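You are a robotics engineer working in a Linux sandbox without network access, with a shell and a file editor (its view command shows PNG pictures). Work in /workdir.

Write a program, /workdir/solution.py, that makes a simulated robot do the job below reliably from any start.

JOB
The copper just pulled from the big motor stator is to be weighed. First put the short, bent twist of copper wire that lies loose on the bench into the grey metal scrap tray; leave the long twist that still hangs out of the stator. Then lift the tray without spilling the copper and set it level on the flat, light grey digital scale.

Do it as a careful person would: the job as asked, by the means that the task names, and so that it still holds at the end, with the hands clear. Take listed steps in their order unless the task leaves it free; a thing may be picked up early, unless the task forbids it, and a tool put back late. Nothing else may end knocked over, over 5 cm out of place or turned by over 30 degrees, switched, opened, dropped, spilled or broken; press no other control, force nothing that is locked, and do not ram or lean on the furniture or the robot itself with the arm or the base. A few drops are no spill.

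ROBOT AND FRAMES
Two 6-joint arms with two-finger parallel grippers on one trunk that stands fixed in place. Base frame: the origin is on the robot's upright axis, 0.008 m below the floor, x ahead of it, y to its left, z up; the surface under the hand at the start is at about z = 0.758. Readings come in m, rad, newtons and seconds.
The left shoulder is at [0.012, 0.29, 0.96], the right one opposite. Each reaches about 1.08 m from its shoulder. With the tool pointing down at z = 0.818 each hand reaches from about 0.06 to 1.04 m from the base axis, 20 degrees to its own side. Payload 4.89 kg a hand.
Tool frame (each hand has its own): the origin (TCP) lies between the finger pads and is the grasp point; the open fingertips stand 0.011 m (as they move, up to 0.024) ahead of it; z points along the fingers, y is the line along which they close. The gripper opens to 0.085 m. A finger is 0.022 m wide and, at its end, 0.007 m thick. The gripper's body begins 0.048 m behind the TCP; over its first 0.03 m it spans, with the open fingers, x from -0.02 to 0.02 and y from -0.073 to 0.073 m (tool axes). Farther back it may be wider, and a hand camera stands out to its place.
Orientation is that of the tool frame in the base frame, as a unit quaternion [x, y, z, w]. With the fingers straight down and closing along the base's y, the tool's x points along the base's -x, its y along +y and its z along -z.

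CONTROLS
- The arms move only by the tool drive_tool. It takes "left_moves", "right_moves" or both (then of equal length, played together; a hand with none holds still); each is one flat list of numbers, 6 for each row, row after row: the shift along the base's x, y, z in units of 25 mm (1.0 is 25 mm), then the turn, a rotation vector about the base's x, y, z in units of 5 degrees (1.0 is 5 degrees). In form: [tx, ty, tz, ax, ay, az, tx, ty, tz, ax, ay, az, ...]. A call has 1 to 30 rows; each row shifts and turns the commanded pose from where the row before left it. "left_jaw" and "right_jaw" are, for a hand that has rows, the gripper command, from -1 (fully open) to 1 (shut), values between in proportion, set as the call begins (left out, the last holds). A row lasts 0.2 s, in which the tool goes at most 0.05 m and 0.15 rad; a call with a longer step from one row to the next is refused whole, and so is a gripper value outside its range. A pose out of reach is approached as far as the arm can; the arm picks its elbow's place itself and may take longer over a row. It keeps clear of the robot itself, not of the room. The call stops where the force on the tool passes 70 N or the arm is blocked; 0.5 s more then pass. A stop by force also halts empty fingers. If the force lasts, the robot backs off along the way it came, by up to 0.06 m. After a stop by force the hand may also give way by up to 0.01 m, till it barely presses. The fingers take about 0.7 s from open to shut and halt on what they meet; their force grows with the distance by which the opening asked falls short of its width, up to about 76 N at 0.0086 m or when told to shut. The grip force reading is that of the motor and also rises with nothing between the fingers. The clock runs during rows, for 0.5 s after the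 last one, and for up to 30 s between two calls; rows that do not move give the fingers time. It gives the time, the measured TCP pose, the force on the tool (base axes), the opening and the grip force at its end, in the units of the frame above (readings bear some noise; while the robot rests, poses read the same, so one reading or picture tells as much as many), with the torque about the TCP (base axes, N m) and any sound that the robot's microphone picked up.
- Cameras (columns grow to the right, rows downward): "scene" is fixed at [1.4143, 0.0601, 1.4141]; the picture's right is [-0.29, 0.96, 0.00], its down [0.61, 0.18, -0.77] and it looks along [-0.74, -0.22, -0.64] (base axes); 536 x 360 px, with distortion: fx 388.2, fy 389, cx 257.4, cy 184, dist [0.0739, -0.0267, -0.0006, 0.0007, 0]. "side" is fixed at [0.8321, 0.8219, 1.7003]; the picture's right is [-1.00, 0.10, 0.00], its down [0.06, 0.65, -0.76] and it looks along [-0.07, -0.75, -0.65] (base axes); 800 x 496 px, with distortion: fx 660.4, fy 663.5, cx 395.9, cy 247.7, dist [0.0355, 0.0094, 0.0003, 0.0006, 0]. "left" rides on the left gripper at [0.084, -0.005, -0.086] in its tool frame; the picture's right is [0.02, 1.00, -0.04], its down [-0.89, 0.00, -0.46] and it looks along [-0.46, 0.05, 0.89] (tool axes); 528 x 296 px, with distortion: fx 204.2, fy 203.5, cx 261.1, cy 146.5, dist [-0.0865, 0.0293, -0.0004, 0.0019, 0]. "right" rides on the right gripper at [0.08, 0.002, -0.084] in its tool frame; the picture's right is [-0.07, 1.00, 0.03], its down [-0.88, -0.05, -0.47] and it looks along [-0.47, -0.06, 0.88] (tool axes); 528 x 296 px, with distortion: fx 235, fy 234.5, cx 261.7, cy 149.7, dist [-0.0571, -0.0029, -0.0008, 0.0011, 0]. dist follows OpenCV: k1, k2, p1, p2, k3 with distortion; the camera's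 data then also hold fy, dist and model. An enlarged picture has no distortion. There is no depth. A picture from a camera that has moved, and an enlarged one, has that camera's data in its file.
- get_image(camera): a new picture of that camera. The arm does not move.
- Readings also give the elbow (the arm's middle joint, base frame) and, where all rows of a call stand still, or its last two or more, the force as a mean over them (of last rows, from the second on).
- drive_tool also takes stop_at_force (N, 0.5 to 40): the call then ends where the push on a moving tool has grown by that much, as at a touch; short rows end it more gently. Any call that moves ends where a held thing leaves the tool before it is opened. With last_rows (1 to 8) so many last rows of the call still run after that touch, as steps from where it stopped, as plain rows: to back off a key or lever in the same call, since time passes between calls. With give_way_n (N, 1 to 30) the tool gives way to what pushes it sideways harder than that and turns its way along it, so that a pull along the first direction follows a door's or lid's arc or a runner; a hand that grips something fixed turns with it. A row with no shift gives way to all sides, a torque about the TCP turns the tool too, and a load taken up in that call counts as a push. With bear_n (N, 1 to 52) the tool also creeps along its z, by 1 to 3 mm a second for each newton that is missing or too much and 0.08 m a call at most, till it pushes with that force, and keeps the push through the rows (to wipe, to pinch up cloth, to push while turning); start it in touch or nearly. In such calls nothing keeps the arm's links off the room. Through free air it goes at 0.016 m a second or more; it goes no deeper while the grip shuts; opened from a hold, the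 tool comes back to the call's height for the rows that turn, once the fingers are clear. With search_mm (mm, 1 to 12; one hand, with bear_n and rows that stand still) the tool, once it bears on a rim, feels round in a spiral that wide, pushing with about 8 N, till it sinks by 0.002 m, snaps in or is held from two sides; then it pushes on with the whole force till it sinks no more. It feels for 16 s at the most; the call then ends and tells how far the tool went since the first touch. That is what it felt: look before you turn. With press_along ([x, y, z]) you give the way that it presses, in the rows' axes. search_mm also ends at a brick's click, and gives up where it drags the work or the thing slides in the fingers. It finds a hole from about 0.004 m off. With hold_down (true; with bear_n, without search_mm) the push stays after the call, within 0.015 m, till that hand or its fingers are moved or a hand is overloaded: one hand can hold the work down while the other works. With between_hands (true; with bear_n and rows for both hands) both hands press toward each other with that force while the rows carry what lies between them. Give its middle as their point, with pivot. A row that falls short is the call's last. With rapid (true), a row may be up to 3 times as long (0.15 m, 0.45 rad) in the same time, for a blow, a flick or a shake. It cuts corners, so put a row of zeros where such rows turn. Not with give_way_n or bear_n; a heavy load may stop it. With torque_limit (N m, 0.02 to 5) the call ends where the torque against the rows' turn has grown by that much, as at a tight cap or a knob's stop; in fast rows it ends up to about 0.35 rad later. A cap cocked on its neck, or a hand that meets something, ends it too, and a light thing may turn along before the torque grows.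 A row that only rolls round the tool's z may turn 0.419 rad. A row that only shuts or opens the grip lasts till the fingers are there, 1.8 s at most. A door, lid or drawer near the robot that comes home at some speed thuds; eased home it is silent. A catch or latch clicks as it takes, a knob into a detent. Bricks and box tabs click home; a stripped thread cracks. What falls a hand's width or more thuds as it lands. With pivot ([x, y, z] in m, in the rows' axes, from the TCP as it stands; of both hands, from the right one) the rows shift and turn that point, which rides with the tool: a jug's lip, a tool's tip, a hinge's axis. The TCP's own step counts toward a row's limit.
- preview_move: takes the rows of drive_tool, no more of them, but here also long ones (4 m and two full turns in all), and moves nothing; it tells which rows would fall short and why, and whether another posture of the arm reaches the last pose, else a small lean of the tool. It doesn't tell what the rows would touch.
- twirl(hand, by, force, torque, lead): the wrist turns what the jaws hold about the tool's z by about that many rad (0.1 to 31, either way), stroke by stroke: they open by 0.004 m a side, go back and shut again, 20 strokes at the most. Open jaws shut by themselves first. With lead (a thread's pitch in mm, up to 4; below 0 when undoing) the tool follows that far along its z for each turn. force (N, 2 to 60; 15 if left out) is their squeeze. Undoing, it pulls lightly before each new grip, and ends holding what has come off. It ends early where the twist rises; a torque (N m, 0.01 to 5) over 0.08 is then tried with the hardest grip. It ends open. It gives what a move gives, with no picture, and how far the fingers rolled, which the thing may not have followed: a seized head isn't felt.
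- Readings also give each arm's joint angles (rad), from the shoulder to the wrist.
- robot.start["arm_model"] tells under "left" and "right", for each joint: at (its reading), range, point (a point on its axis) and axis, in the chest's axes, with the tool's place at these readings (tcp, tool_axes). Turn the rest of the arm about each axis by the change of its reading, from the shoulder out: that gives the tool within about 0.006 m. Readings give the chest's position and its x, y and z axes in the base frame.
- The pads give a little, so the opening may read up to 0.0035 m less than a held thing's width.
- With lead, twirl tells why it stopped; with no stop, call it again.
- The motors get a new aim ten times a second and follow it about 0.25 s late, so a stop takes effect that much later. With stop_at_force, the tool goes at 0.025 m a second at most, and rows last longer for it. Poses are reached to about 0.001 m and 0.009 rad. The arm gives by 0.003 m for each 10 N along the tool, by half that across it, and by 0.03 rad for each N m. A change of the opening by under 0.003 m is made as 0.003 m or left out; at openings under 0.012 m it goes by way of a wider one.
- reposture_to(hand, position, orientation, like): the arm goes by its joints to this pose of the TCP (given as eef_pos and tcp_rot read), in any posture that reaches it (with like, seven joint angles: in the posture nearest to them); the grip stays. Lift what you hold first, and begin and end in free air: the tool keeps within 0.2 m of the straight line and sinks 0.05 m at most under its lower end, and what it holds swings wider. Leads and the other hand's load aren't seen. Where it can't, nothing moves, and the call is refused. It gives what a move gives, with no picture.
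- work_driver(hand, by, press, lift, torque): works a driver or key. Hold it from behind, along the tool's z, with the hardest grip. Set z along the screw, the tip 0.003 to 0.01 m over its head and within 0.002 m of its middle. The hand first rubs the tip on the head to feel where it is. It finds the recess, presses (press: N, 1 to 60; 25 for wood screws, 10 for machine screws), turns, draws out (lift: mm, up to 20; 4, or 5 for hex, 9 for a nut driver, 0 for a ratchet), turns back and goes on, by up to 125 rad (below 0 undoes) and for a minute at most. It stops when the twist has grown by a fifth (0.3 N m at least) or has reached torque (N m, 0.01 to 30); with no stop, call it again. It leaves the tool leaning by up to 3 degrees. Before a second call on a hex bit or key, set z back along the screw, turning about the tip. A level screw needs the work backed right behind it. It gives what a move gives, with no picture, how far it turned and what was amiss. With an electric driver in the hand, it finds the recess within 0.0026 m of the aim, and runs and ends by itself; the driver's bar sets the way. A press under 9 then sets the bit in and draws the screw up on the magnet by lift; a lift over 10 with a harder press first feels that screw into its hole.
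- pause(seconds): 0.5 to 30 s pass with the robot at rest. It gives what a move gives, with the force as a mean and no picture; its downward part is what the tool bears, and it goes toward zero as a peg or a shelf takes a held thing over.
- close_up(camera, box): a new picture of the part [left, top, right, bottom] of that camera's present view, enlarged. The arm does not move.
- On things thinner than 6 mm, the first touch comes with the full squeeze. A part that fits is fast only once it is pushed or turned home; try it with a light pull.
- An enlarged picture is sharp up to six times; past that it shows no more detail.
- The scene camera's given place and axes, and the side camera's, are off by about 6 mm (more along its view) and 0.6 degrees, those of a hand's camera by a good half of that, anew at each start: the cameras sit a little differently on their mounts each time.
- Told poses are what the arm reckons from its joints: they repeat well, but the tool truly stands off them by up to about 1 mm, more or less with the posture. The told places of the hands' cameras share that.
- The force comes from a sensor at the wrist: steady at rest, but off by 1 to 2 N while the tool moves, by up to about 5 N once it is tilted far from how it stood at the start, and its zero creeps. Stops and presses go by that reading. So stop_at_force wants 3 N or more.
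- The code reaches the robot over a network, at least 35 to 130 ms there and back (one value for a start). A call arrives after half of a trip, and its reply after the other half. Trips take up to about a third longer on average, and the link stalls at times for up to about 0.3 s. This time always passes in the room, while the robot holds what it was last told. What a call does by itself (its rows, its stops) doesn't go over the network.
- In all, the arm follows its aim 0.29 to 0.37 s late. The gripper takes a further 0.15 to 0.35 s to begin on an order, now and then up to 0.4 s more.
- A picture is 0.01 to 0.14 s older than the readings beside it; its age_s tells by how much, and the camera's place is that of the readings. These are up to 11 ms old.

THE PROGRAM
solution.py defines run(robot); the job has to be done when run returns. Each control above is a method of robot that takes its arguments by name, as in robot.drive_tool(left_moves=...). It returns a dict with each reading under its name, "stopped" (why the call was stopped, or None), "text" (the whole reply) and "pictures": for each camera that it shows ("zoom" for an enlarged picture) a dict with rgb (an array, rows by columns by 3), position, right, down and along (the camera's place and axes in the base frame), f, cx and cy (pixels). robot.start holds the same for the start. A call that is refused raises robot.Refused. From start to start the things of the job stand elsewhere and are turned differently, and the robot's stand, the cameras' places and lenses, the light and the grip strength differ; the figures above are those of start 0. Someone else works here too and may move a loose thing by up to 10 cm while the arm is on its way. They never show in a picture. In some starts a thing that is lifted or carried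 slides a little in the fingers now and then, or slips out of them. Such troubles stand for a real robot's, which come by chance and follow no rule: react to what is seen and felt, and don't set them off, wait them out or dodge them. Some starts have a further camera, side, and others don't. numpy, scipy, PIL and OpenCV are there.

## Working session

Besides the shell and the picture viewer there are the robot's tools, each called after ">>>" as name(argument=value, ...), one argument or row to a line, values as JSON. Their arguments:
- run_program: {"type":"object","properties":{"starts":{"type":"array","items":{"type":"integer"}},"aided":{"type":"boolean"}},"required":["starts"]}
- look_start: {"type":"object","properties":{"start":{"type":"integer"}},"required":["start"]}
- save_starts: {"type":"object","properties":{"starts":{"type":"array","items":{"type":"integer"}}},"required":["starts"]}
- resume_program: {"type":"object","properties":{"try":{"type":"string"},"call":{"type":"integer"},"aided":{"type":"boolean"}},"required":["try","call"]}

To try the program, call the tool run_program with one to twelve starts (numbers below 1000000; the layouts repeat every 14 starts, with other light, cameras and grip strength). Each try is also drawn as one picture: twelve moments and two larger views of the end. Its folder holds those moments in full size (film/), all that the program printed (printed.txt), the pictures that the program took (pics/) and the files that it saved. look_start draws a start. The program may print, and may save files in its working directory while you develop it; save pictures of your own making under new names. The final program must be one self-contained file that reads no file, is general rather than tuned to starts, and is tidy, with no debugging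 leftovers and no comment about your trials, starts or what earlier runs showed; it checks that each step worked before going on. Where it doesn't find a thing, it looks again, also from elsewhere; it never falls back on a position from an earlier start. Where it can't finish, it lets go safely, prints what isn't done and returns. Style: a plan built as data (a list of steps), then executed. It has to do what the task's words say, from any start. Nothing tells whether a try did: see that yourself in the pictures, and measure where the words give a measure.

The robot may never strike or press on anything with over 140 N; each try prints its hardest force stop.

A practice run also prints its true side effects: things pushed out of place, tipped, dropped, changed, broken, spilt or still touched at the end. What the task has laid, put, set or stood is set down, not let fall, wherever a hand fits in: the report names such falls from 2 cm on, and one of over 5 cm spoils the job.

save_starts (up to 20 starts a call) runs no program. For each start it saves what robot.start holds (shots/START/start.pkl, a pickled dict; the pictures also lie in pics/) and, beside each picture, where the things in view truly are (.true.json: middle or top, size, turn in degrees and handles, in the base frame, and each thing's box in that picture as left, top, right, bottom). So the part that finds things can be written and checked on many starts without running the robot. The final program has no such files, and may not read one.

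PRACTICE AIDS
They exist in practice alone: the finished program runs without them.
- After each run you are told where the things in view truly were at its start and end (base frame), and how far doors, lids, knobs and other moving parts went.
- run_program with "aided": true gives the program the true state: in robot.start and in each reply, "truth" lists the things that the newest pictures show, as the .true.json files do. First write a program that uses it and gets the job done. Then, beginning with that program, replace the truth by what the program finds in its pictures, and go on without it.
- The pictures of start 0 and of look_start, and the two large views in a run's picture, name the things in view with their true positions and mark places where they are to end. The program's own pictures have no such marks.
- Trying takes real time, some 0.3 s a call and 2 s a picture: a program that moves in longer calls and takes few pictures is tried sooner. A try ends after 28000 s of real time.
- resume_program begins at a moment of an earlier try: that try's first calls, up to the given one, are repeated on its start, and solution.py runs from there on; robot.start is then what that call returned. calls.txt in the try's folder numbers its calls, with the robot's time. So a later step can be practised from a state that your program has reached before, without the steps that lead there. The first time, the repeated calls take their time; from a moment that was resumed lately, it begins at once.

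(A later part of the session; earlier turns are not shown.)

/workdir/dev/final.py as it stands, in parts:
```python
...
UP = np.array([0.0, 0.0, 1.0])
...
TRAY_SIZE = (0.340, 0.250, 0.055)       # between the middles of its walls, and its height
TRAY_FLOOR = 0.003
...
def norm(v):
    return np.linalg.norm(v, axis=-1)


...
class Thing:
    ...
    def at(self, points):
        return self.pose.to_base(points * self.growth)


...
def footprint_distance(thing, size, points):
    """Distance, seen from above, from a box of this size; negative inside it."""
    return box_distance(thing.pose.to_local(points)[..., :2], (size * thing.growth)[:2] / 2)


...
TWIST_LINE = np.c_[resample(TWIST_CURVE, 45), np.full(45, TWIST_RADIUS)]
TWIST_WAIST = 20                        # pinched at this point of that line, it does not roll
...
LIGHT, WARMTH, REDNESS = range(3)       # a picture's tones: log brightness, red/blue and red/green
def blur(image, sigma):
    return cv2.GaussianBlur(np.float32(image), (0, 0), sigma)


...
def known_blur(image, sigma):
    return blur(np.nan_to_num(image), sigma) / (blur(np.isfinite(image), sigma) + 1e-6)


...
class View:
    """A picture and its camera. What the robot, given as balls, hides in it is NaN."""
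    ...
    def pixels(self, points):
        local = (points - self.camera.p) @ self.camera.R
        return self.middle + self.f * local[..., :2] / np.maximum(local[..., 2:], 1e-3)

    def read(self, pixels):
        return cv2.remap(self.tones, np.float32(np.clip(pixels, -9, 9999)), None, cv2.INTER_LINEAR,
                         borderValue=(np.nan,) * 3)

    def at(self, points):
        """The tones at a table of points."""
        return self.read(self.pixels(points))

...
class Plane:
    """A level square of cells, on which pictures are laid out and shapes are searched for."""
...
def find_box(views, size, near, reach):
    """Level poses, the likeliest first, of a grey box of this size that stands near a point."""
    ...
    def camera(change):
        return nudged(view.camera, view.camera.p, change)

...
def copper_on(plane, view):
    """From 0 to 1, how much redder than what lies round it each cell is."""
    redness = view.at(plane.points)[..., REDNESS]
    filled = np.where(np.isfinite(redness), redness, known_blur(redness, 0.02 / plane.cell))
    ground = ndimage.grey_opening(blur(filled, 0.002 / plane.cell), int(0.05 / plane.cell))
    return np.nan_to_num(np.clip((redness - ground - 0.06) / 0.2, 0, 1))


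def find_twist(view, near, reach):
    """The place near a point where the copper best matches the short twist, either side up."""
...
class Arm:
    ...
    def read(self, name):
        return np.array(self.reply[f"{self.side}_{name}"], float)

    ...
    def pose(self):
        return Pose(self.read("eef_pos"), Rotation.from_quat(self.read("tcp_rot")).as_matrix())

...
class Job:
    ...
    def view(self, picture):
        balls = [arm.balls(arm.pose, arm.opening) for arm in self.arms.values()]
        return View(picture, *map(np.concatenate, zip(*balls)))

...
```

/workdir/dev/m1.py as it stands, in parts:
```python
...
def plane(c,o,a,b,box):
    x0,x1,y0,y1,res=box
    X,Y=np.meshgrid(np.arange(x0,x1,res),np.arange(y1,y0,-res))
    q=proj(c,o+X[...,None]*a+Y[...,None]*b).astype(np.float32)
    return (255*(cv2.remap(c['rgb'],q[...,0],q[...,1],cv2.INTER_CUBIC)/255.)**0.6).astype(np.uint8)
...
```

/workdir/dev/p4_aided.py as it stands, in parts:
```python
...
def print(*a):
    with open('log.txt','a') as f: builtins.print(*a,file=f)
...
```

View /workdir/dev/a.png

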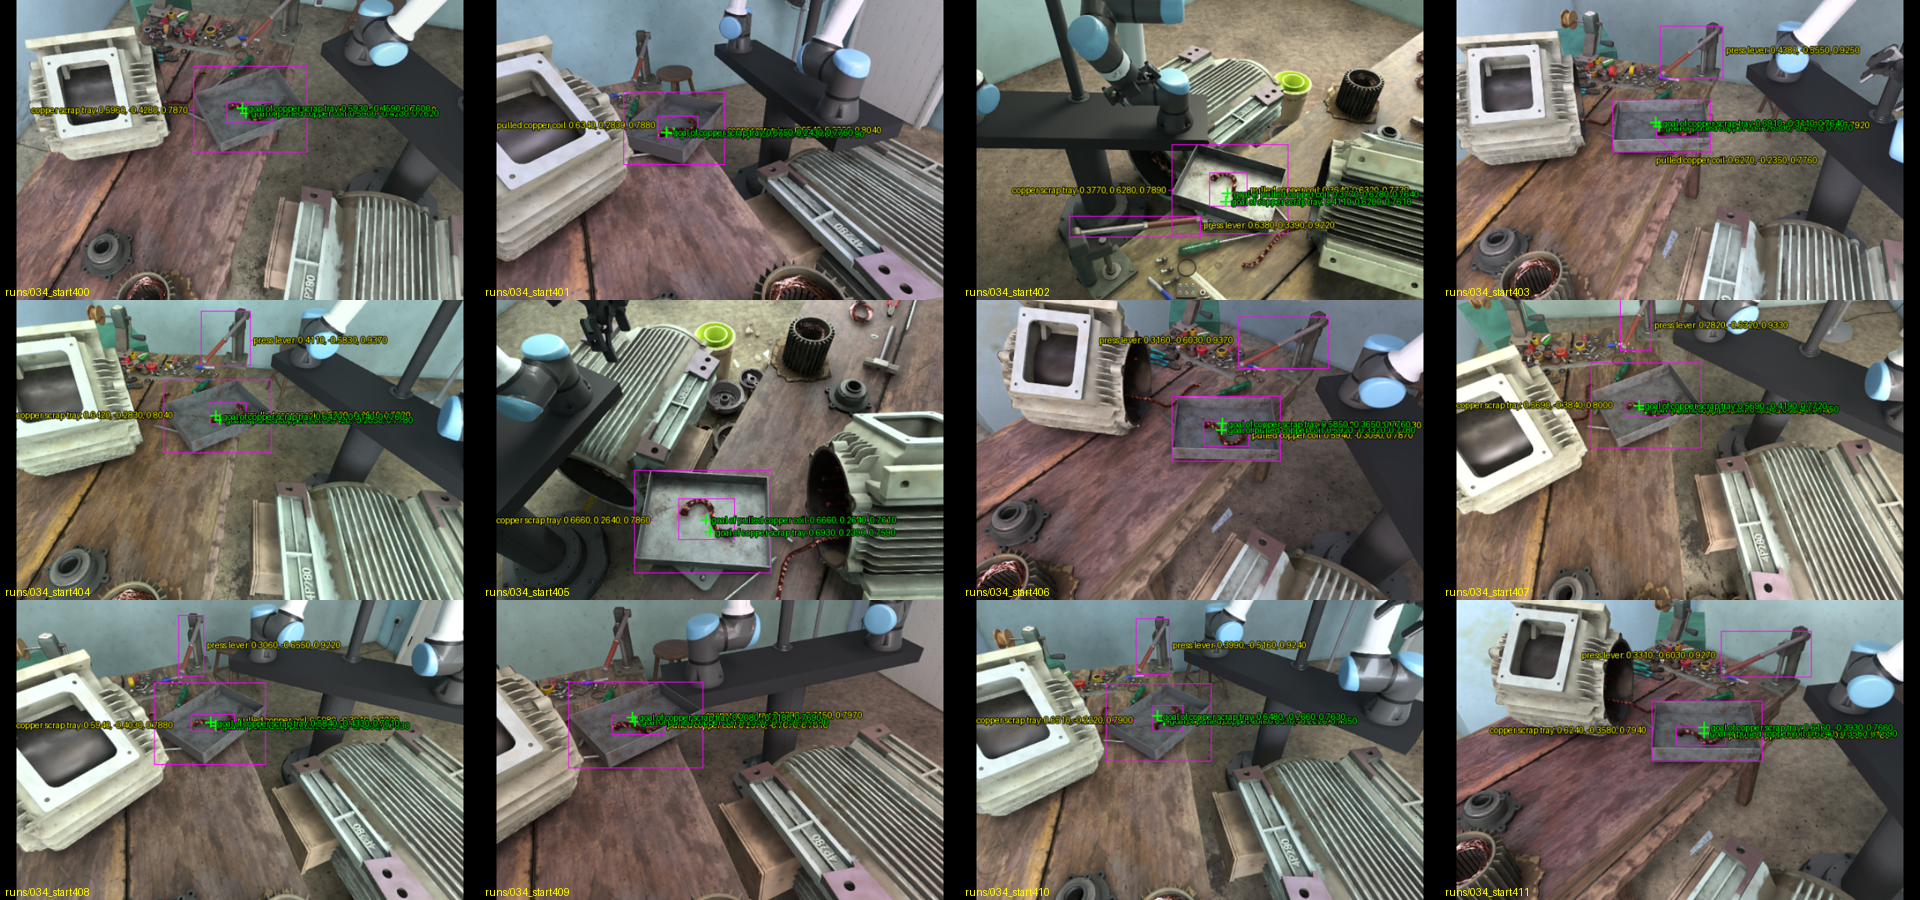

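View /workdir/runs/034_start400/film.png

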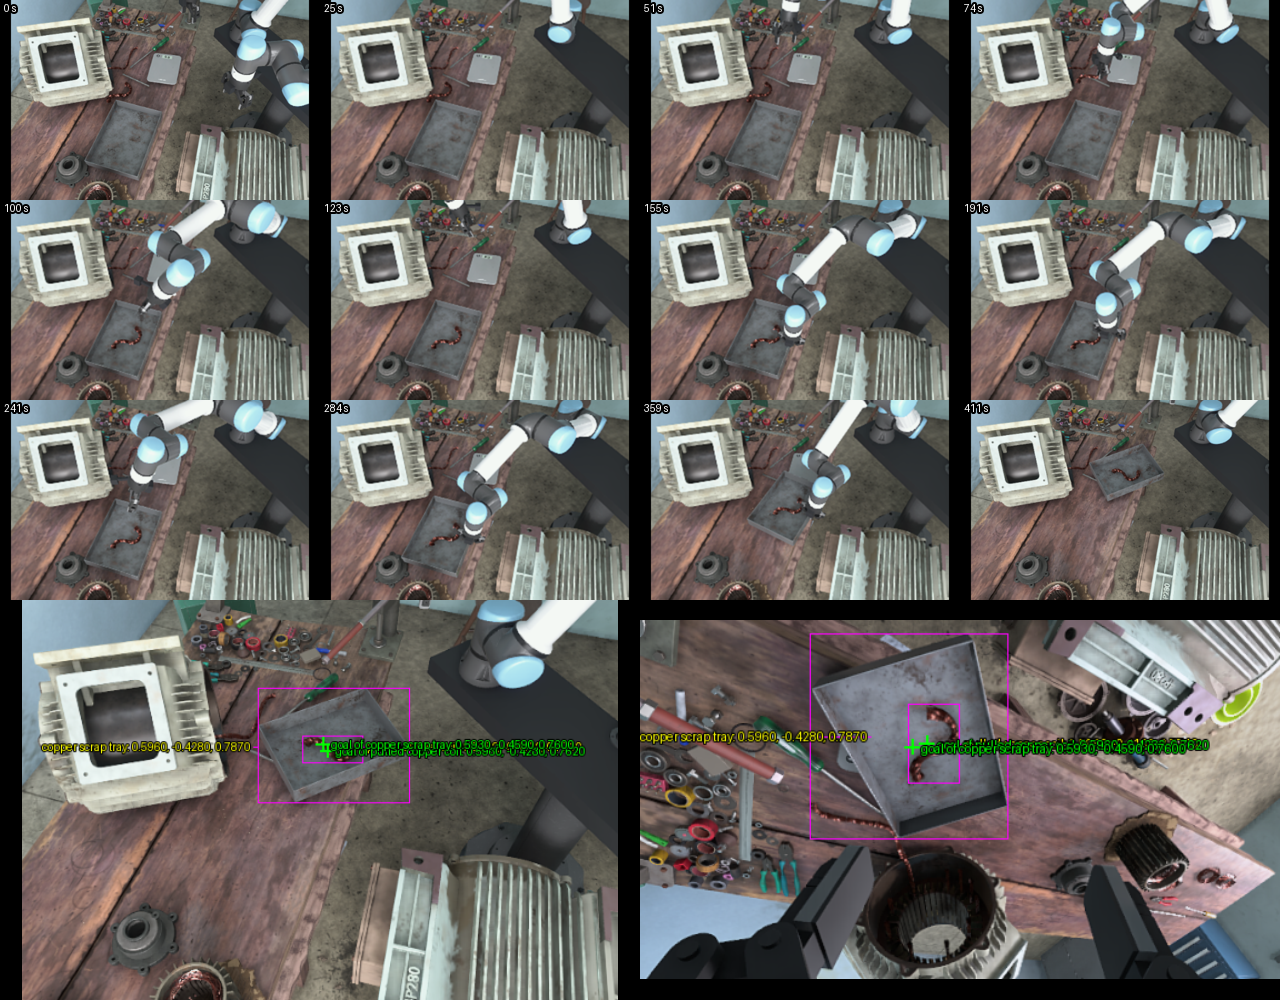

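```bash
cd /workdir && cmp solution.py dev/bak5/final.py && cmp solution.py runs/034_start400/solution.py && echo same && python - <<'E'
import glob
from PIL import Image, ImageDraw
ds=sorted(glob.glob('runs/034_start*'))
W,H=480,322
m=Image.new('RGB',(W*4,H*3))
for i,d in enumerate(ds):
    im=Image.open(sorted(glob.glob(d+'/film/*.png'))[-1]).convert('RGB').resize((W,H))
    ImageDraw.Draw(im).text((5,H-14),d,fill=(255,255,0))
    m.paste(im,(W*(i%4),H*(i//4)))
m.save('dev/b.png')
E
for s in 400 406 410; do echo == $s; cat runs/034_start$s/printed.txt; grep -n -i -E "left the tool|thud|sound" runs/034_start$s/calls.txt | cut -c1-260; done; echo; sed -n 100,104p runs/034_start406/calls.txt | cut -c1-300; grep -il thud runs/034_start*/calls.txt
python - <<'E'
import ast,re
src=open('/workdir/solution.py').read()
t=ast.parse(src)
names=set()
for n in ast.walk(t):
    if isinstance(n,(ast.FunctionDef,ast.ClassDef)): names.add(n.name)
    if isinstance(n,ast.Name) and isinstance(n.ctx,ast.Store): names.add(n.id)
    if isinstance(n,ast.alias): names.add(n.asname or n.name)
print('used once:',[n for n in names if len(re.findall(r'\b'+re.escape(n)+r'\b',src))<2])
print('file/truth use:',re.findall(r'open\(|truth|pickle|imwrite|\.save\(|np\.load',src))
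E
```

```text
same
== 400
lift the tray level: the right hand did not get there (stopped in row 5 (right hand): the held thing left the tool; the commanded pose is now the measured one)
lift the tray level: the right hand did not get there (stopped in row 5 (right hand): the held thing left the tool; the commanded pose is now the measured one)
carry it over the scale: the hand does not bear the tray
Done: the twist is in the tray, and the tray is level on the scale.
== 406
carry it over the scale: the hand does not bear the tray
Done: the twist is in the tray, and the tray is level on the scale.
== 410
carry it over the scale: the hand does not bear the tray
Done: the twist is in the tray, and the tray is level on the scale.

100 158.1 s drive_tool
101 159.1 s pause
102 160.2 s pause
103 161.3 s drive_tool
104 164.2 s drive_tool
used once: ['__getitem__', 'run', '__matmul__']
file/truth use: []
```

View /workdir/dev/b.png

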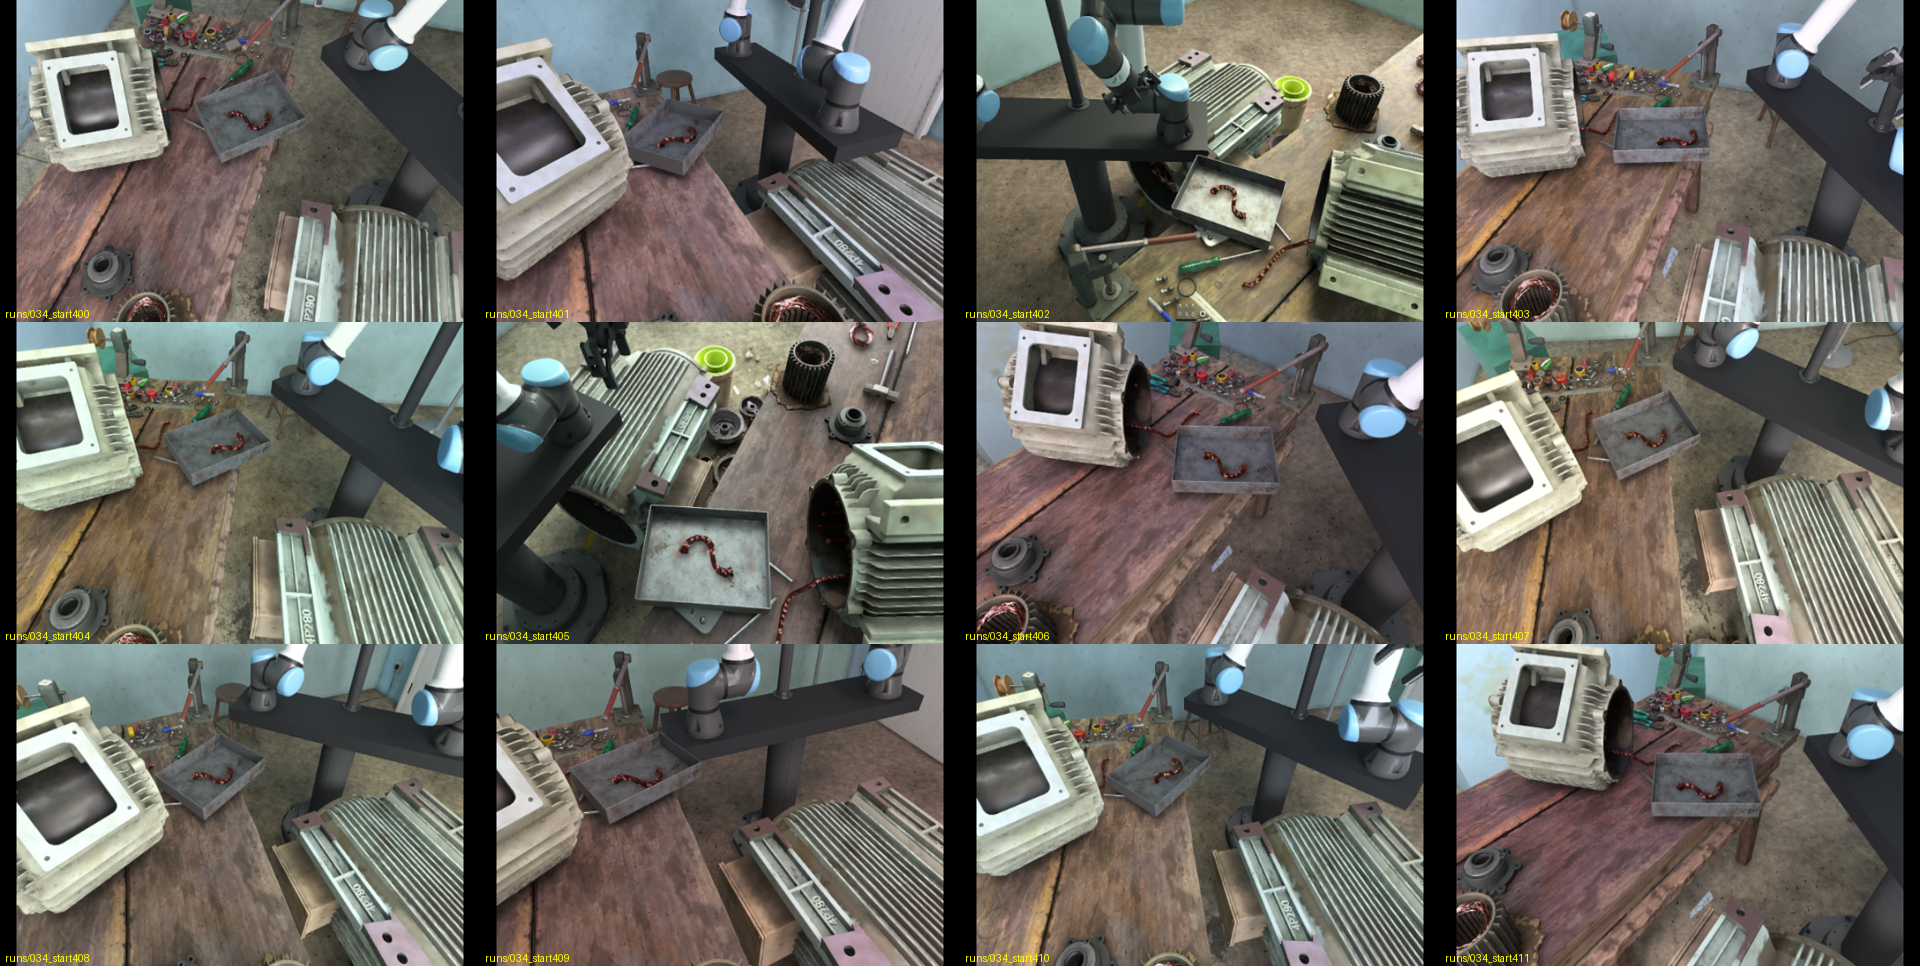

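>>> run_program(
  starts=[412,413],
)

```text
start 412: the program ran to its end; ended at 259 s after 171 calls; force stops 0; side effects: none; picture: runs/035_start412/film.png
truly, at the start (base frame, m): pulled copper coil middle [0.904, 0.363, 0.753]; copper scrap tray top [0.773, 0.612, 0.746], turned -91.0 degrees; copper scrap tray middle [0.773, 0.612, 0.772], turned -91.0 degrees; scrap scale pan top [0.722, 0.146, 0.762], turned -2.0 degrees; press lever middle [0.709, -0.207, 0.923], turned to -0.0 degrees (shut 0.0, open 100.0); scrap scale middle [0.721, 0.128, 0.753], turned -2.0 degrees
truly, at the end (base frame, m): pulled copper coil middle [0.697, 0.187, 0.774]; copper scrap tray top [0.704, 0.173, 0.764], turned -145.0 degrees; copper scrap tray middle [0.704, 0.173, 0.79], turned -145.0 degrees; scrap scale pan top [0.722, 0.146, 0.762], turned -2.0 degrees; press lever middle [0.709, -0.207, 0.923], turned to -0.0 degrees (shut 0.0, open 100.0)
truly, parts that move: press lever turns from 0 (shut) to 100 (open) degrees: -0 at the start, -0 to -0 on the way, -0 at the end; scrap scale tare button slides from 0 (shut) to 2 (open) mm: -0 at the start, -0 to -0 on the way, -0 at the end; press ram slides from 0 (shut) to 38 (open) mm: -0 at the start, -0 to -0 on the way, -0 at the end
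find the loose twist: the loose twist is not to be seen
Done: the twist is in the tray, and the tray is level on the scale.

start 413: the program ran to its end; ended at 236 s after 158 calls; force stops 0; side effects: none; picture: runs/035_start413/film.png
truly, at the start (base frame, m): pulled copper coil middle [0.892, -0.339, 0.768]; copper scrap tray top [0.966, -0.068, 0.761], turned -134.0 degrees; copper scrap tray middle [0.966, -0.068, 0.787], turned -134.0 degrees; scrap scale pan top [0.604, -0.388, 0.777], turned -45.0 degrees; press lever middle [0.359, -0.622, 0.938], turned to -0.0 degrees (shut 0.0, open 100.0); scrap scale tare button middle [0.569, -0.5, 0.778], slid to -0.0 (shut 0.0, open 0.002); scrap scale middle [0.592, -0.401, 0.768], turned -45.0 degrees; flat screwdriver middle [0.63, -0.544, 0.771], turned 20.0 degrees; steel bar middle [0.787, -0.387, 0.764], turned -56.0 degrees; rubber sealing ring middle [0.505, -0.644, 0.762], turned -134.0 degrees; 21 mm shim ring middle [0.593, -0.667, 0.761], turned -133.0 degrees; bolt and nut middle [0.448, -0.66, 0.779], turned 22.0 degrees; bolt and nut middle [0.426, -0.628, 0.767], turned -160.0 degrees; half drawn copper coil middle [0.857, -0.531, 0.795]; bolt and nut middle [0.464, -0.693, 0.767], turned -151.0 degrees; hex nut middle [0.559, -0.719, 0.763], turned -117.0 degrees
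truly, at the end (base frame, m): pulled copper coil middle [0.604, -0.329, 0.789]; copper scrap tray top [0.607, -0.353, 0.779], turned -180.0 degrees; copper scrap tray middle [0.607, -0.353, 0.805], turned -180.0 degrees; scrap scale pan top [0.604, -0.388, 0.777], turned -45.0 degrees; press lever middle [0.359, -0.622, 0.938], turned to -0.0 degrees (shut 0.0, open 100.0)
truly, parts that move: press lever turns from 0 (shut) to 100 (open) degrees: -0 at the start, -0 to -0 on the way, -0 at the end; scrap scale tare button slides from 0 (shut) to 2 (open) mm: -0 at the start, -0 to -0 on the way, -0 at the end
Done: the twist is in the tray, and the tray is level on the scale.
```

View /workdir/runs/035_start412/film.png

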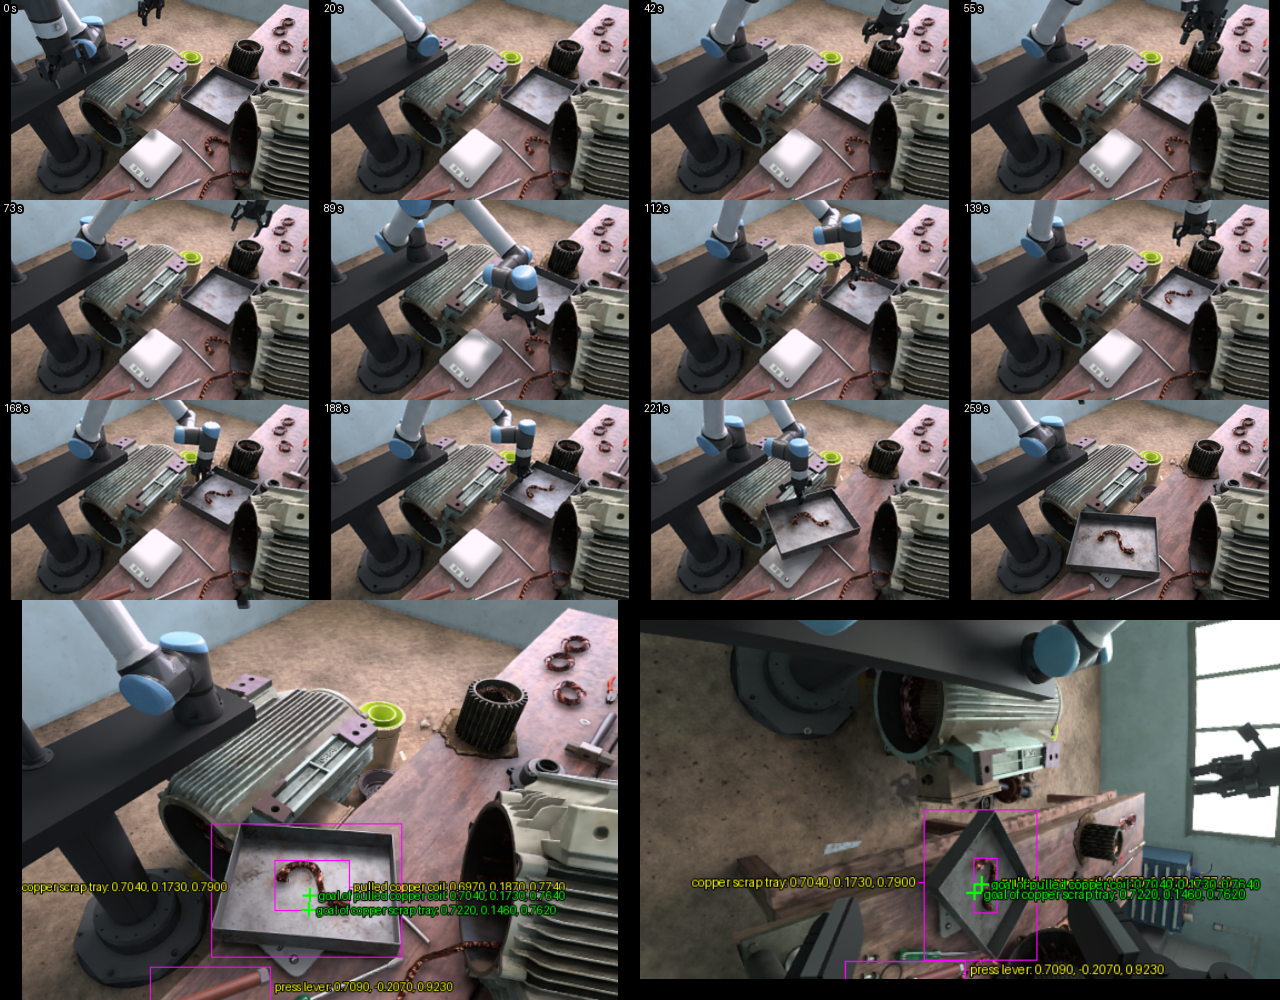

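```bash
cd /workdir && ls runs/035_start412/pics | head -60; sed -n 1,75p runs/035_start412/calls.txt | tr '\n' ';'; echo; ls dev; cat runs/035_start412/pics/$(ls runs/035_start412/pics | grep json | sed -n 10p)
```

```text
000_left.json
000_left.png
000_right.json
000_right.png
000_scene.json
000_scene.png
000_side.json
000_side.png
009_zoom.json
009_zoom.png
010_zoom.json
010_zoom.png
011_zoom.json
011_zoom.png
014_zoom.json
014_zoom.png
018_zoom.json
018_zoom.png
022_zoom.json
022_zoom.png
025_zoom.json
025_zoom.png
029_zoom.json
029_zoom.png
033_zoom.json
033_zoom.png
036_zoom.json
036_zoom.png
040_zoom.json
040_zoom.png
044_zoom.json
044_zoom.png
047_zoom.json
047_zoom.png
051_zoom.json
051_zoom.png
057_zoom.json
057_zoom.png
061_zoom.json
061_zoom.png
066_zoom.json
066_zoom.png
071_zoom.json
071_zoom.png
081_zoom.json
081_zoom.png
082_zoom.json
082_zoom.png
083_zoom.json
083_zoom.png
084_zoom.json
084_zoom.png
097_zoom.json
097_zoom.png
102_zoom.json
102_zoom.png
105_zoom.json
105_zoom.png
109_zoom.json
109_zoom.png
1 1.4 s drive_tool;2 2.8 s drive_tool;3 2.9 s preview_move;4 5.9 s drive_tool;5 6.0 s preview_move;6 11.6 s drive_tool;7 11.8 s close_up;8 12.0 s close_up;9 12.1 s close_up;10 12.3 s preview_move;11 15.2 s drive_tool;12 15.4 s close_up;13 20.1 s preview_move;14 22.9 s drive_tool;15 23.0 s close_up;16 23.4 s preview_move;17 26.0 s drive_tool;18 26.2 s close_up;19 26.3 s preview_move;20 28.3 s drive_tool;21 28.4 s close_up;22 29.3 s preview_move;23 34.5 s drive_tool;24 34.6 s close_up;25 34.8 s preview_move;26 41.5 s drive_tool;27 41.7 s close_up;28 43.3 s preview_move;29 44.3 s drive_tool;30 44.4 s close_up;31 45.3 s preview_move;32 48.9 s drive_tool;33 49.0 s close_up;34 50.6 s preview_move;35 54.9 s drive_tool;36 55.0 s close_up;37 56.6 s preview_move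;38 59.2 s drive_tool;39 59.3 s close_up;40 60.8 s preview_move;41 64.4 s drive_tool;42 64.5 s close_up;43 67.1 s pause;44 67.2 s preview_move;45 72.9 s drive_tool;46 73.0 s close_up;47 74.0 s preview_move;48 78.4 s drive_tool;49 78.5 s close_up;50 80.3 s preview_move;51 83.5 s drive_tool;52 85.5 s drive_tool;53 85.6 s close_up;54 86.2 s preview_move;55 87.4 s drive_tool;56 88.7 s drive_tool;57 88.8 s close_up;58 90.3 s drive_tool;59 96.1 s drive_tool;60 97.1 s drive_tool;61 98.2 s pause;62 100.6 s drive_tool;63 105.8 s drive_tool;64 109.1 s drive_tool;65 109.2 s close_up;66 109.3 s close_up;67 109.5 s close_up;68 109.6 s close_up;69 111.8 s drive_tool;70 113.0 s pause;71 119.8 s drive_tool;72 121.5 s drive_tool;73 123.2 s drive_tool;74 126.4 s drive_tool;75 126.6 s preview_move;
a.png
b.png
bak1
bak2
bak3
bak4
bak5
common.py
data.pkl
e1.py
exp_base.py
fake.py
final.py
lib0.py
log.txt
m1.py
mk.sh
mkf.sh
mont.py
moved.py
p0_head.py
p1_vision.py
p2_arm.py
p3_plan.py
p4_aided.py
p4_job.py
p5_dev.py
p6_fault.py
pc2.py
pc3.py
pc4.py
pc5.py
pc6.py
pc7.py
pc8.py
pc9.py
plancheck.py
right.png
scene.png
show.sh
side.png
sol_plan.py
stats.py
sub.py
t.py
v1.py
v10.py
v11.py
v12.py
v13.py
v14.py
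v2.py
v3.py
v4.py
v5.py
v6.py
v7.py
v8.py
v9.py
vcommon.py
{"position": [0.5817, 0.2873, 1.3213], "right": [-0.0807, 0.9967, -0.0101], "down": [0.6901, 0.0632, 0.7209], "along": [0.7191, 0.0513, -0.6929], "f": 190.5, "cx": 266.2, "cy": 149.3, "age_s": 0.03}
```

```bash
cd /workdir && cat > dev/v15.py <<'E'
import sys,json,glob,numpy as np,cv2
sys.path.insert(0,'dev')
from final import *
from PIL import Image
def load(fn):
    p=json.load(open(fn[:-4]+'.json')); p['rgb']=np.array(Image.open(fn).convert('RGB')); return p
if __name__=='__main__':
    true=np.array([0.904,0.363,0.744])
    rows=[]
    for n in (40,44,47,51,61):
        p=load(f'runs/035_start412/pics/{n:03d}_zoom.png')
        v=View(p,np.array([[0,0,-5.]]),np.array([0.001]))
        near=np.array([0.86,0.33,0.75])
        t=find_twist(v,near,0.4); t2=find_twist(v,np.r_[true[:2],0.75],0.03)
        print(n,p['position'],'best',t.pose.p.round(3),round(float(t.score),2),'at true',t2.pose.p.round(3),round(float(t2.score),2))
        pl=Plane(np.r_[true[:2],0.759],0.148,0.001)
        px=v.pixels(pl.points)
        rgb=cv2.remap(p['rgb'],np.float32(px),None,cv2.INTER_LINEAR)
        c=(copper_on(pl,v)*255).astype(np.uint8)
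        rows.append(np.hstack([cv2.resize(p['rgb'],(528,296)),cv2.resize(rgb,(296,296)),cv2.resize(np.dstack([c]*3),(296,296))]))
    Image.fromarray(np.vstack(rows)).save('dev/a.png')
E
python dev/v15.py
```

```text
40 [0.7048, 0.2725, 1.1403] best [0.902 0.364 0.75 ] 0.69 at true [0.902 0.364 0.75 ] 0.69
44 [0.7689, 0.3961, 1.2654] best [0.903 0.364 0.75 ] 0.65 at true [0.903 0.364 0.75 ] 0.65
47 [0.5011, 0.3261, 1.1417] best [0.897 0.363 0.75 ] 0.63 at true [0.897 0.363 0.75 ] 0.63
51 [0.6768, 0.0223, 1.1412] best [0.899 0.357 0.75 ] 0.63 at true [0.899 0.357 0.75 ] 0.63
61 [0.7053, 0.2728, 1.1395] best [0.902 0.363 0.75 ] 0.71 at true [0.902 0.363 0.75 ] 0.71
```

View /workdir/dev/a.png

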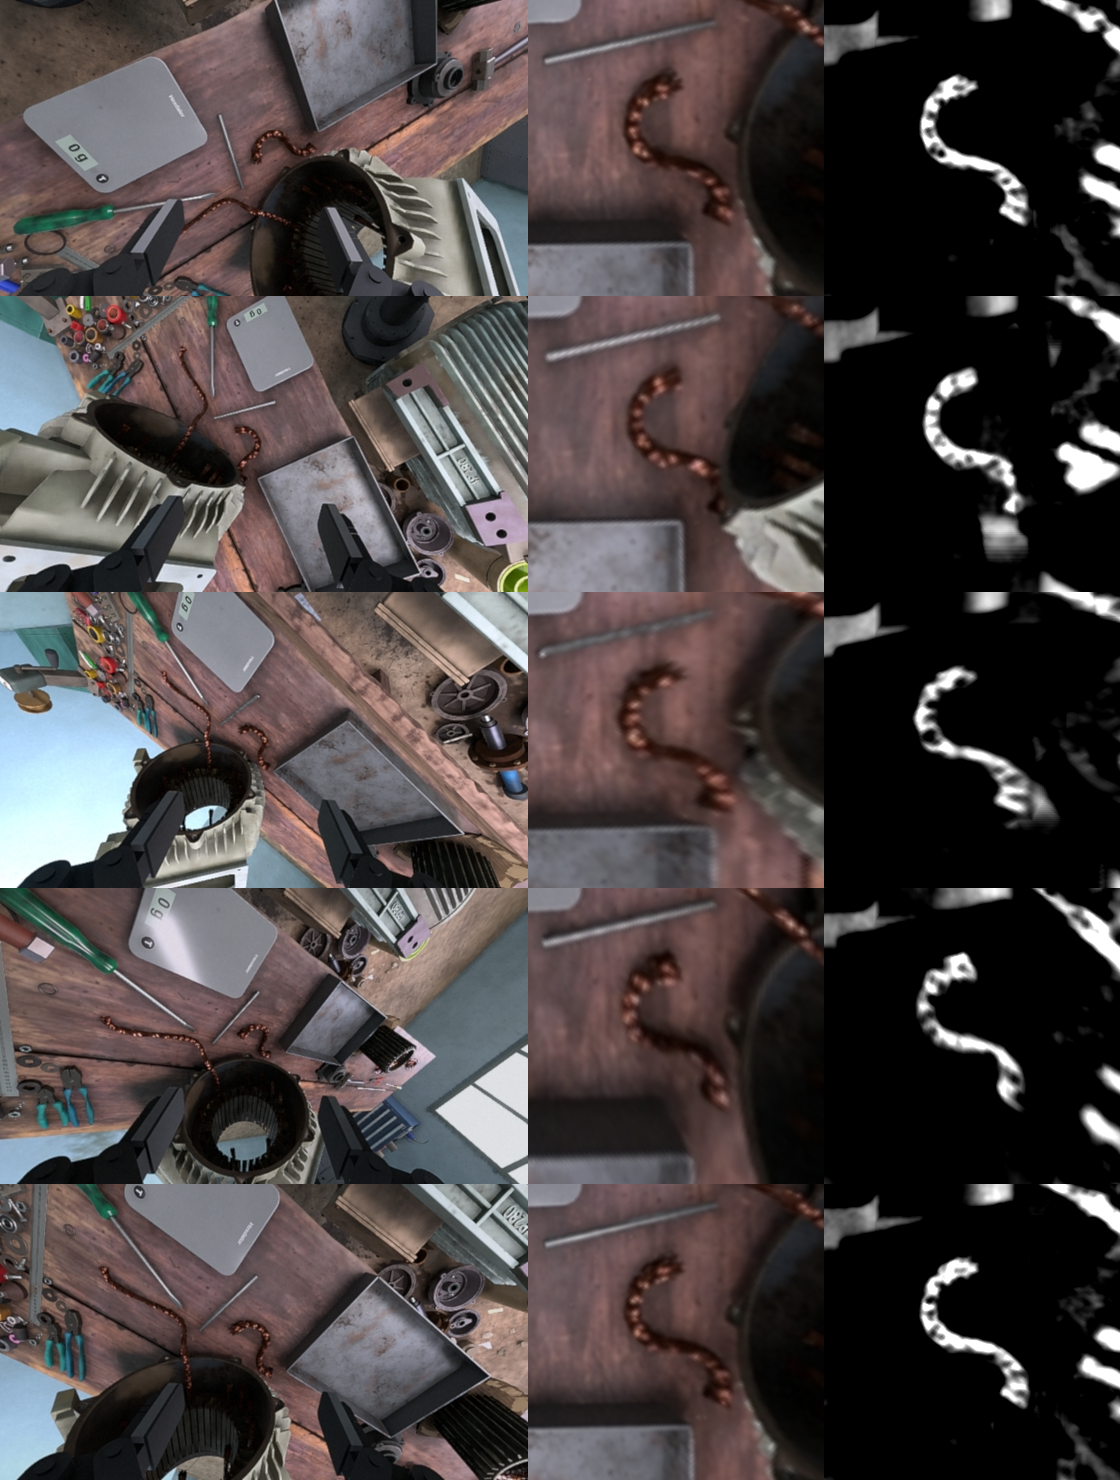

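```bash
cd /workdir && nproc && cat > dev/v16.py <<'E'
import os
os.environ['OMP_NUM_THREADS']=os.environ['OPENBLAS_NUM_THREADS']='1'
import sys,json,glob,numpy as np,cv2,pickle
sys.path.insert(0,'dev')
import final as F
from final import *
from v15 import load
cv2.setNumThreads(1)
def variant(lo,span,close):
    def f(plane,view):
        redness = view.at(plane.points)[..., REDNESS]
        filled = np.where(np.isfinite(redness), redness, known_blur(redness, 0.02 / plane.cell))
        ground = ndimage.grey_opening(blur(filled, 0.002 / plane.cell), int(0.05 / plane.cell))
        c=np.nan_to_num(np.clip((redness - ground - lo) / span, 0, 1))
        if close: c=ndimage.grey_closing(c,round(close/plane.cell))
        if MASK is not None:
            from scipy.spatial import cKDTree
            d=cKDTree(MASK[:,:2]).query(plane.points[...,:2],distance_upper_bound=0.03)[0]
            c[d<0.022]=0
        return c
    return f
V={'now':(0.06,0.2,0),'close9':(0.06,0.2,0.009),'span15':(0.06,0.15,0),'span12':(0.06,0.12,0),'span15c':(0.06,0.15,0.009),'lo4':(0.04,0.15,0)}
MASK=None
def one(d):
    global MASK
    for fn in sorted(glob.glob(d+'/pics/*_zoom.png')):
        p=load(fn)
        if p['rgb'].shape[:2]==(296,528) and p['position'][2]<1.165 and p['f']<300: break
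    else: return None
    v=View(p,np.array([[0,0,-5.]]),np.array([0.001]))
    c=v.camera; near=c.p+c.R[:,2]*(0.752-c.p[2])/c.R[2,2]
    out={}
    MASK=None; F.copper_on=variant(*V['now']); t0=F.find_twist(v,near,0.4)
    for k,a in V.items():
        F.copper_on=variant(*a)
        MASK=None; t=F.find_twist(v,t0.pose.p,0.02)
        MASK=t0.at(TWIST_LINE); f=F.find_twist(v,t0.pose.p,0.45)
        out[k]=(float(t.score),float(f.score),float(norm(f.pose.p-t.pose.p)))
    return fn,out
if __name__=='__main__':
    from multiprocessing import Pool
    ds={}
    for d in sorted(glob.glob('runs/0[123]*_start*')):
        if 'def locate_twist' in open(d+'/solution.py').read() and os.path.exists(d+'/pics/000_left.png'): ds[d.split('start')[1]]=d
    R=[r for r in Pool(os.cpu_count()).map(one,list(ds.values())) if r]
    pickle.dump(R,open('dev/tw.pkl','wb'))
    print(len(R))
    for k in V:
        t=np.sort([o[k][0] for _,o in R]); f=np.sort([o[k][1] for _,o in R])[::-1]
        m=np.sort([o[k][0]-o[k][1] for _,o in R])
        print(k,'true low',t[:6].round(2),'med',np.median(t).round(2),'| false high',f[:6].round(2),'med',np.median(f).round(2),'| margin',m[:4].round(2))
    for fn,o in sorted(R,key=lambda r:r[1]['now'][0])[:6]: print(fn,np.round(o['now'],2))
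    for fn,o in sorted(R,key=lambda r:-r[1]['now'][1])[:6]: print(fn,np.round(o['now'],2))
E
time python dev/v16.py
```

```text
2
71
now true low [0.56 0.63 0.64 0.69 0.72 0.74] med 0.87 | false high [0.65 0.65 0.64 0.64 0.64 0.64] med 0.57 | margin [0.07 0.11 0.13 0.14]
close9 true low [0.58 0.65 0.66 0.78 0.81 0.83] med 0.91 | false high [0.66 0.65 0.65 0.65 0.64 0.64] med 0.57 | margin [0.12 0.16 0.21 0.22]
span15 true low [0.58 0.66 0.67 0.78 0.81 0.81] med 0.91 | false high [0.69 0.66 0.66 0.65 0.65 0.64] med 0.59 | margin [0.06 0.15 0.17 0.19]
span12 true low [0.59 0.68 0.69 0.83 0.83 0.85] med 0.93 | false high [0.7  0.7  0.68 0.67 0.66 0.66] med 0.61 | margin [0.06 0.14 0.2  0.21]
span15c true low [0.59 0.68 0.69 0.86 0.88 0.88] med 0.93 | false high [0.69 0.67 0.67 0.66 0.64 0.64] med 0.59 | margin [0.11 0.12 0.22 0.24]
lo4 true low [0.59 0.68 0.69 0.82 0.83 0.85] med 0.92 | false high [0.69 0.68 0.65 0.65 0.64 0.64] med 0.6 | margin [0.08 0.15 0.21 0.23]
runs/020_start116/pics/030_zoom.png [0.56 0.49 0.19]
runs/020_start102/pics/030_zoom.png [0.63 0.5  0.21]
runs/034_start404/pics/029_zoom.png [0.64 0.33 0.52]
runs/035_start412/pics/040_zoom.png [0.69 0.53 0.22]
runs/024_start203/pics/032_zoom.png [0.72 0.51 0.29]
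runs/024_start206/pics/036_zoom.png [0.74 0.55 0.49]
runs/034_start406/pics/040_zoom.png [0.94 0.65 0.54]
runs/027_start10/pics/035_zoom.png [0.75 0.65 0.52]
runs/027_start24/pics/036_zoom.png [0.78 0.64 0.52]
runs/034_start411/pics/039_zoom.png [0.81 0.64 0.19]
runs/028_start302/pics/031_zoom.png [0.84 0.64 0.52]
runs/028_start310/pics/034_zoom.png [0.82 0.64 0.52]
real	7m7.773s
user	12m30.810s
sys	0m12.210s
```

```bash
cd /workdir && python - <<'E'
from PIL import Image
import numpy as np
fs=['020_start116/pics/030','020_start102/pics/030','034_start404/pics/029']
Image.fromarray(np.hstack([np.array(Image.open(f'runs/{f}_zoom.png').convert('RGB')) for f in fs])).save('dev/a.png')
E
cat > dev/v17.py <<'E'
import v16
from v16 import *
K=['now','close9','span15c']
def one(d):
    """every hand picture of a try: match in the tray (if the tray is seen on the bench) and close looks"""
    res=[]
    pics=[(fn,load(fn)) for fn in sorted(glob.glob(d+'/pics/*_zoom.png'))]
    pics=[(fn,p) for fn,p in pics if p['rgb'].shape[:2]==(296,528) and p['f']<300 and p['position'][2]<1.26]
    tw=None
    for fn,p in pics[:10]:
        v=View(p,np.array([[0,0,-5.]]),np.array([0.001])); c=v.camera
        near=c.p+c.R[:,2]*(0.752-c.p[2])/c.R[2,2]
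        if c.p[2]<1.0:
            kind,at,reach='hover',near,0.1
        else:
            t=find_box([v],TRAY_SIZE,near,0.15)[0]
            if t.score<0.6 or norm(t.pose.p-near)>0.14: continue
            kind,at,reach='tray',t.pose.p+TRAY_FLOOR*UP,0.12
        o=[]
        for k in K:
            F.copper_on=variant(*V[k]); o.append(F.find_twist(v,at,reach))
        ins=[(footprint_distance(t,TRAY_SIZE,x.at(TWIST_LINE))<-0.003).mean() if kind=='tray' else 1 for x in o]
        if kind=='tray' and not any(r[1]=='hover' for r in res):
            kind='empty'; o=[]
            for k in K:
                F.copper_on=variant(*V[k]); o.append(F.find_twist(v,at,0.12))
        res.append((fn,kind,[float(x.score) for x in o],[float(norm(x.at(TWIST_LINE)-o[0].at(TWIST_LINE))[TWIST_WAIST]) for x in o],ins))
    return res
if __name__=='__main__':
    from multiprocessing import Pool
    ds=sorted(glob.glob('runs/028_*')+glob.glob('runs/03[45]_*')+glob.glob('runs/024_*'))
    R=sum(Pool(2).map(one,ds),[])
    for kind in('empty','tray','hover'):
        r=[x for x in R if x[1]==kind]; print(kind,len(r))
        for i,k in enumerate(K):
            s=np.sort([x[2][i] for x in r if x[4][i]>0.3]); sh=np.sort([x[3][i] for x in r])
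            print('  ',k,'low',s[:4].round(2),'high',s[::-1][:4].round(2),'shift mm med/max',(1000*np.median(sh)).round(1),(1000*sh[-3:]).round(1))
E
cd /workdir && time PYTHONPATH=dev python dev/v17.py
```

```text
Traceback (most recent call last):
  File "/workdir/dev/v17.py", line 1, in <module>
    import v16
  File "/workdir/dev/v16.py", line 3, in <module>
    import sys,json,glob,numpy as np,cv2,pickle
ModuleNotFoundError: No module named 'cv2'

real	0m0.066s
user	0m0.058s
sys	0m0.008s
```

View /workdir/dev/a.png

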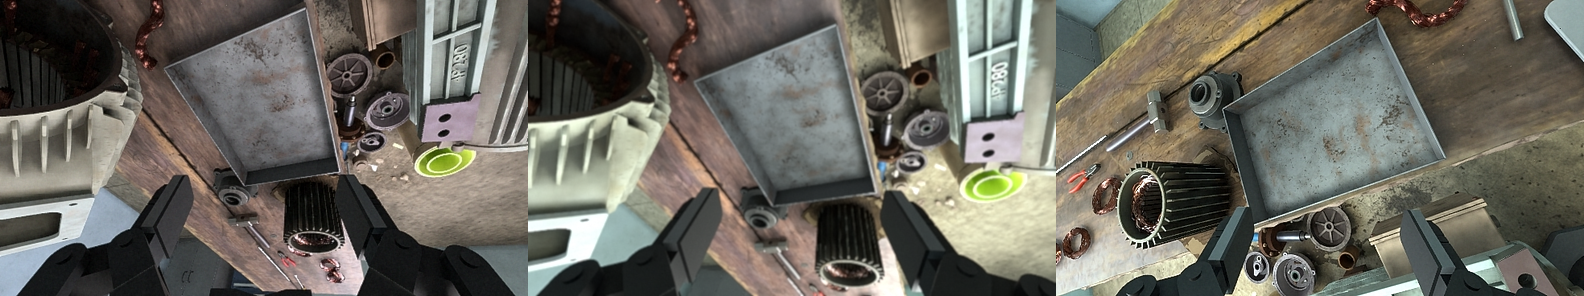

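```bash
cd /workdir && time python dev/v17.py
```

```text
empty 66
   now low [0.32] high [0.32] shift mm med/max 0.0 [0. 0. 0.]
   close9 low [0.31] high [0.31] shift mm med/max 1.0 [ 76.9 197.3 495.1]
   span15c low [0.31] high [0.31] shift mm med/max 1.4 [495.1 495.6 515.5]
tray 120
   now low [0.88 0.88 0.89 0.89] high [0.95 0.95 0.95 0.94] shift mm med/max 0.0 [0. 0. 0.]
   close9 low [0.88 0.88 0.89 0.89] high [0.95 0.95 0.95 0.95] shift mm med/max 0.0 [1.8 2.2 2.2]
   span15c low [0.89 0.9  0.9  0.9 ] high [0.96 0.96 0.96 0.95] shift mm med/max 0.0 [2.2 2.2 4.9]
hover 80
   now low [0.4  0.41 0.42 0.42] high [0.91 0.9  0.9  0.89] shift mm med/max 0.0 [0. 0. 0.]
   close9 low [0.36 0.39 0.39 0.4 ] high [0.93 0.93 0.92 0.92] shift mm med/max 1.6 [223.4 231.7 272.9]
   span15c low [0.38 0.39 0.4  0.42] high [0.93 0.93 0.93 0.93] shift mm med/max 2.8 [232.5 268.8 273.7]
real	5m39.786s
user	10m39.265s
sys	0m1.876s
```

```bash
cd /workdir && cat > dev/v18.py <<'E'
import v16
from v16 import *
K=['now','close9','span15c']
def one(d):
    pics=[(fn,load(fn)) for fn in sorted(glob.glob(d+'/pics/*_zoom.png'))[:22]]
    pics=[(fn,p) for fn,p in pics if p['rgb'].shape[:2]==(296,528) and p['f']<300]
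    mk=lambda p:View(p,np.array([[0,0,-5.]]),np.array([0.001]))
    i=next(i for i,(fn,p) in enumerate(pics) if p['position'][2]<1.0)
    v=mk(pics[i-1][1]); h=mk(pics[i][1]); c=v.camera
    F.copper_on=variant(*V['now'])
    t0=F.find_twist(v,np.r_[h.camera.p[:2],0.75],0.22)
    o=[]
    for k in K:
        F.copper_on=variant(*V[k]); o.append(F.find_twist(h,t0.pose.p,0.05))
    return pics[i][0],[float(x.score) for x in o],[float(norm(x.at(TWIST_LINE)-o[0].at(TWIST_LINE))[TWIST_WAIST]) for x in o],float(t0.score)
if __name__=='__main__':
    from multiprocessing import Pool
    ds=sorted(glob.glob('runs/028_*')+glob.glob('runs/03[45]_*')+glob.glob('runs/024_*'))
    R=Pool(2).map(one,ds); print(len(R))
    for i,k in enumerate(K):
        s=np.sort([x[1][i] for x in R]); sh=np.sort([x[2][i] for x in R])
        print(k,'low',s[:5].round(2),'shift mm med',(1000*np.median(sh)).round(1),'max',(1000*sh[-4:]).round(1))
E
time python dev/v18.py
```

```text
38
now low [0.66 0.68 0.71 0.71 0.74] shift mm med 0.0 max [0. 0. 0. 0.]
close9 low [0.79 0.8  0.82 0.82 0.83] shift mm med 1.0 max [2.2 2.2 3.  6. ]
span15c low [0.83 0.83 0.84 0.85 0.85] shift mm med 1.0 max [2.5 2.6 3.  4.6]
real	0m40.924s
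user	1m15.612s
sys	0m0.905s
```

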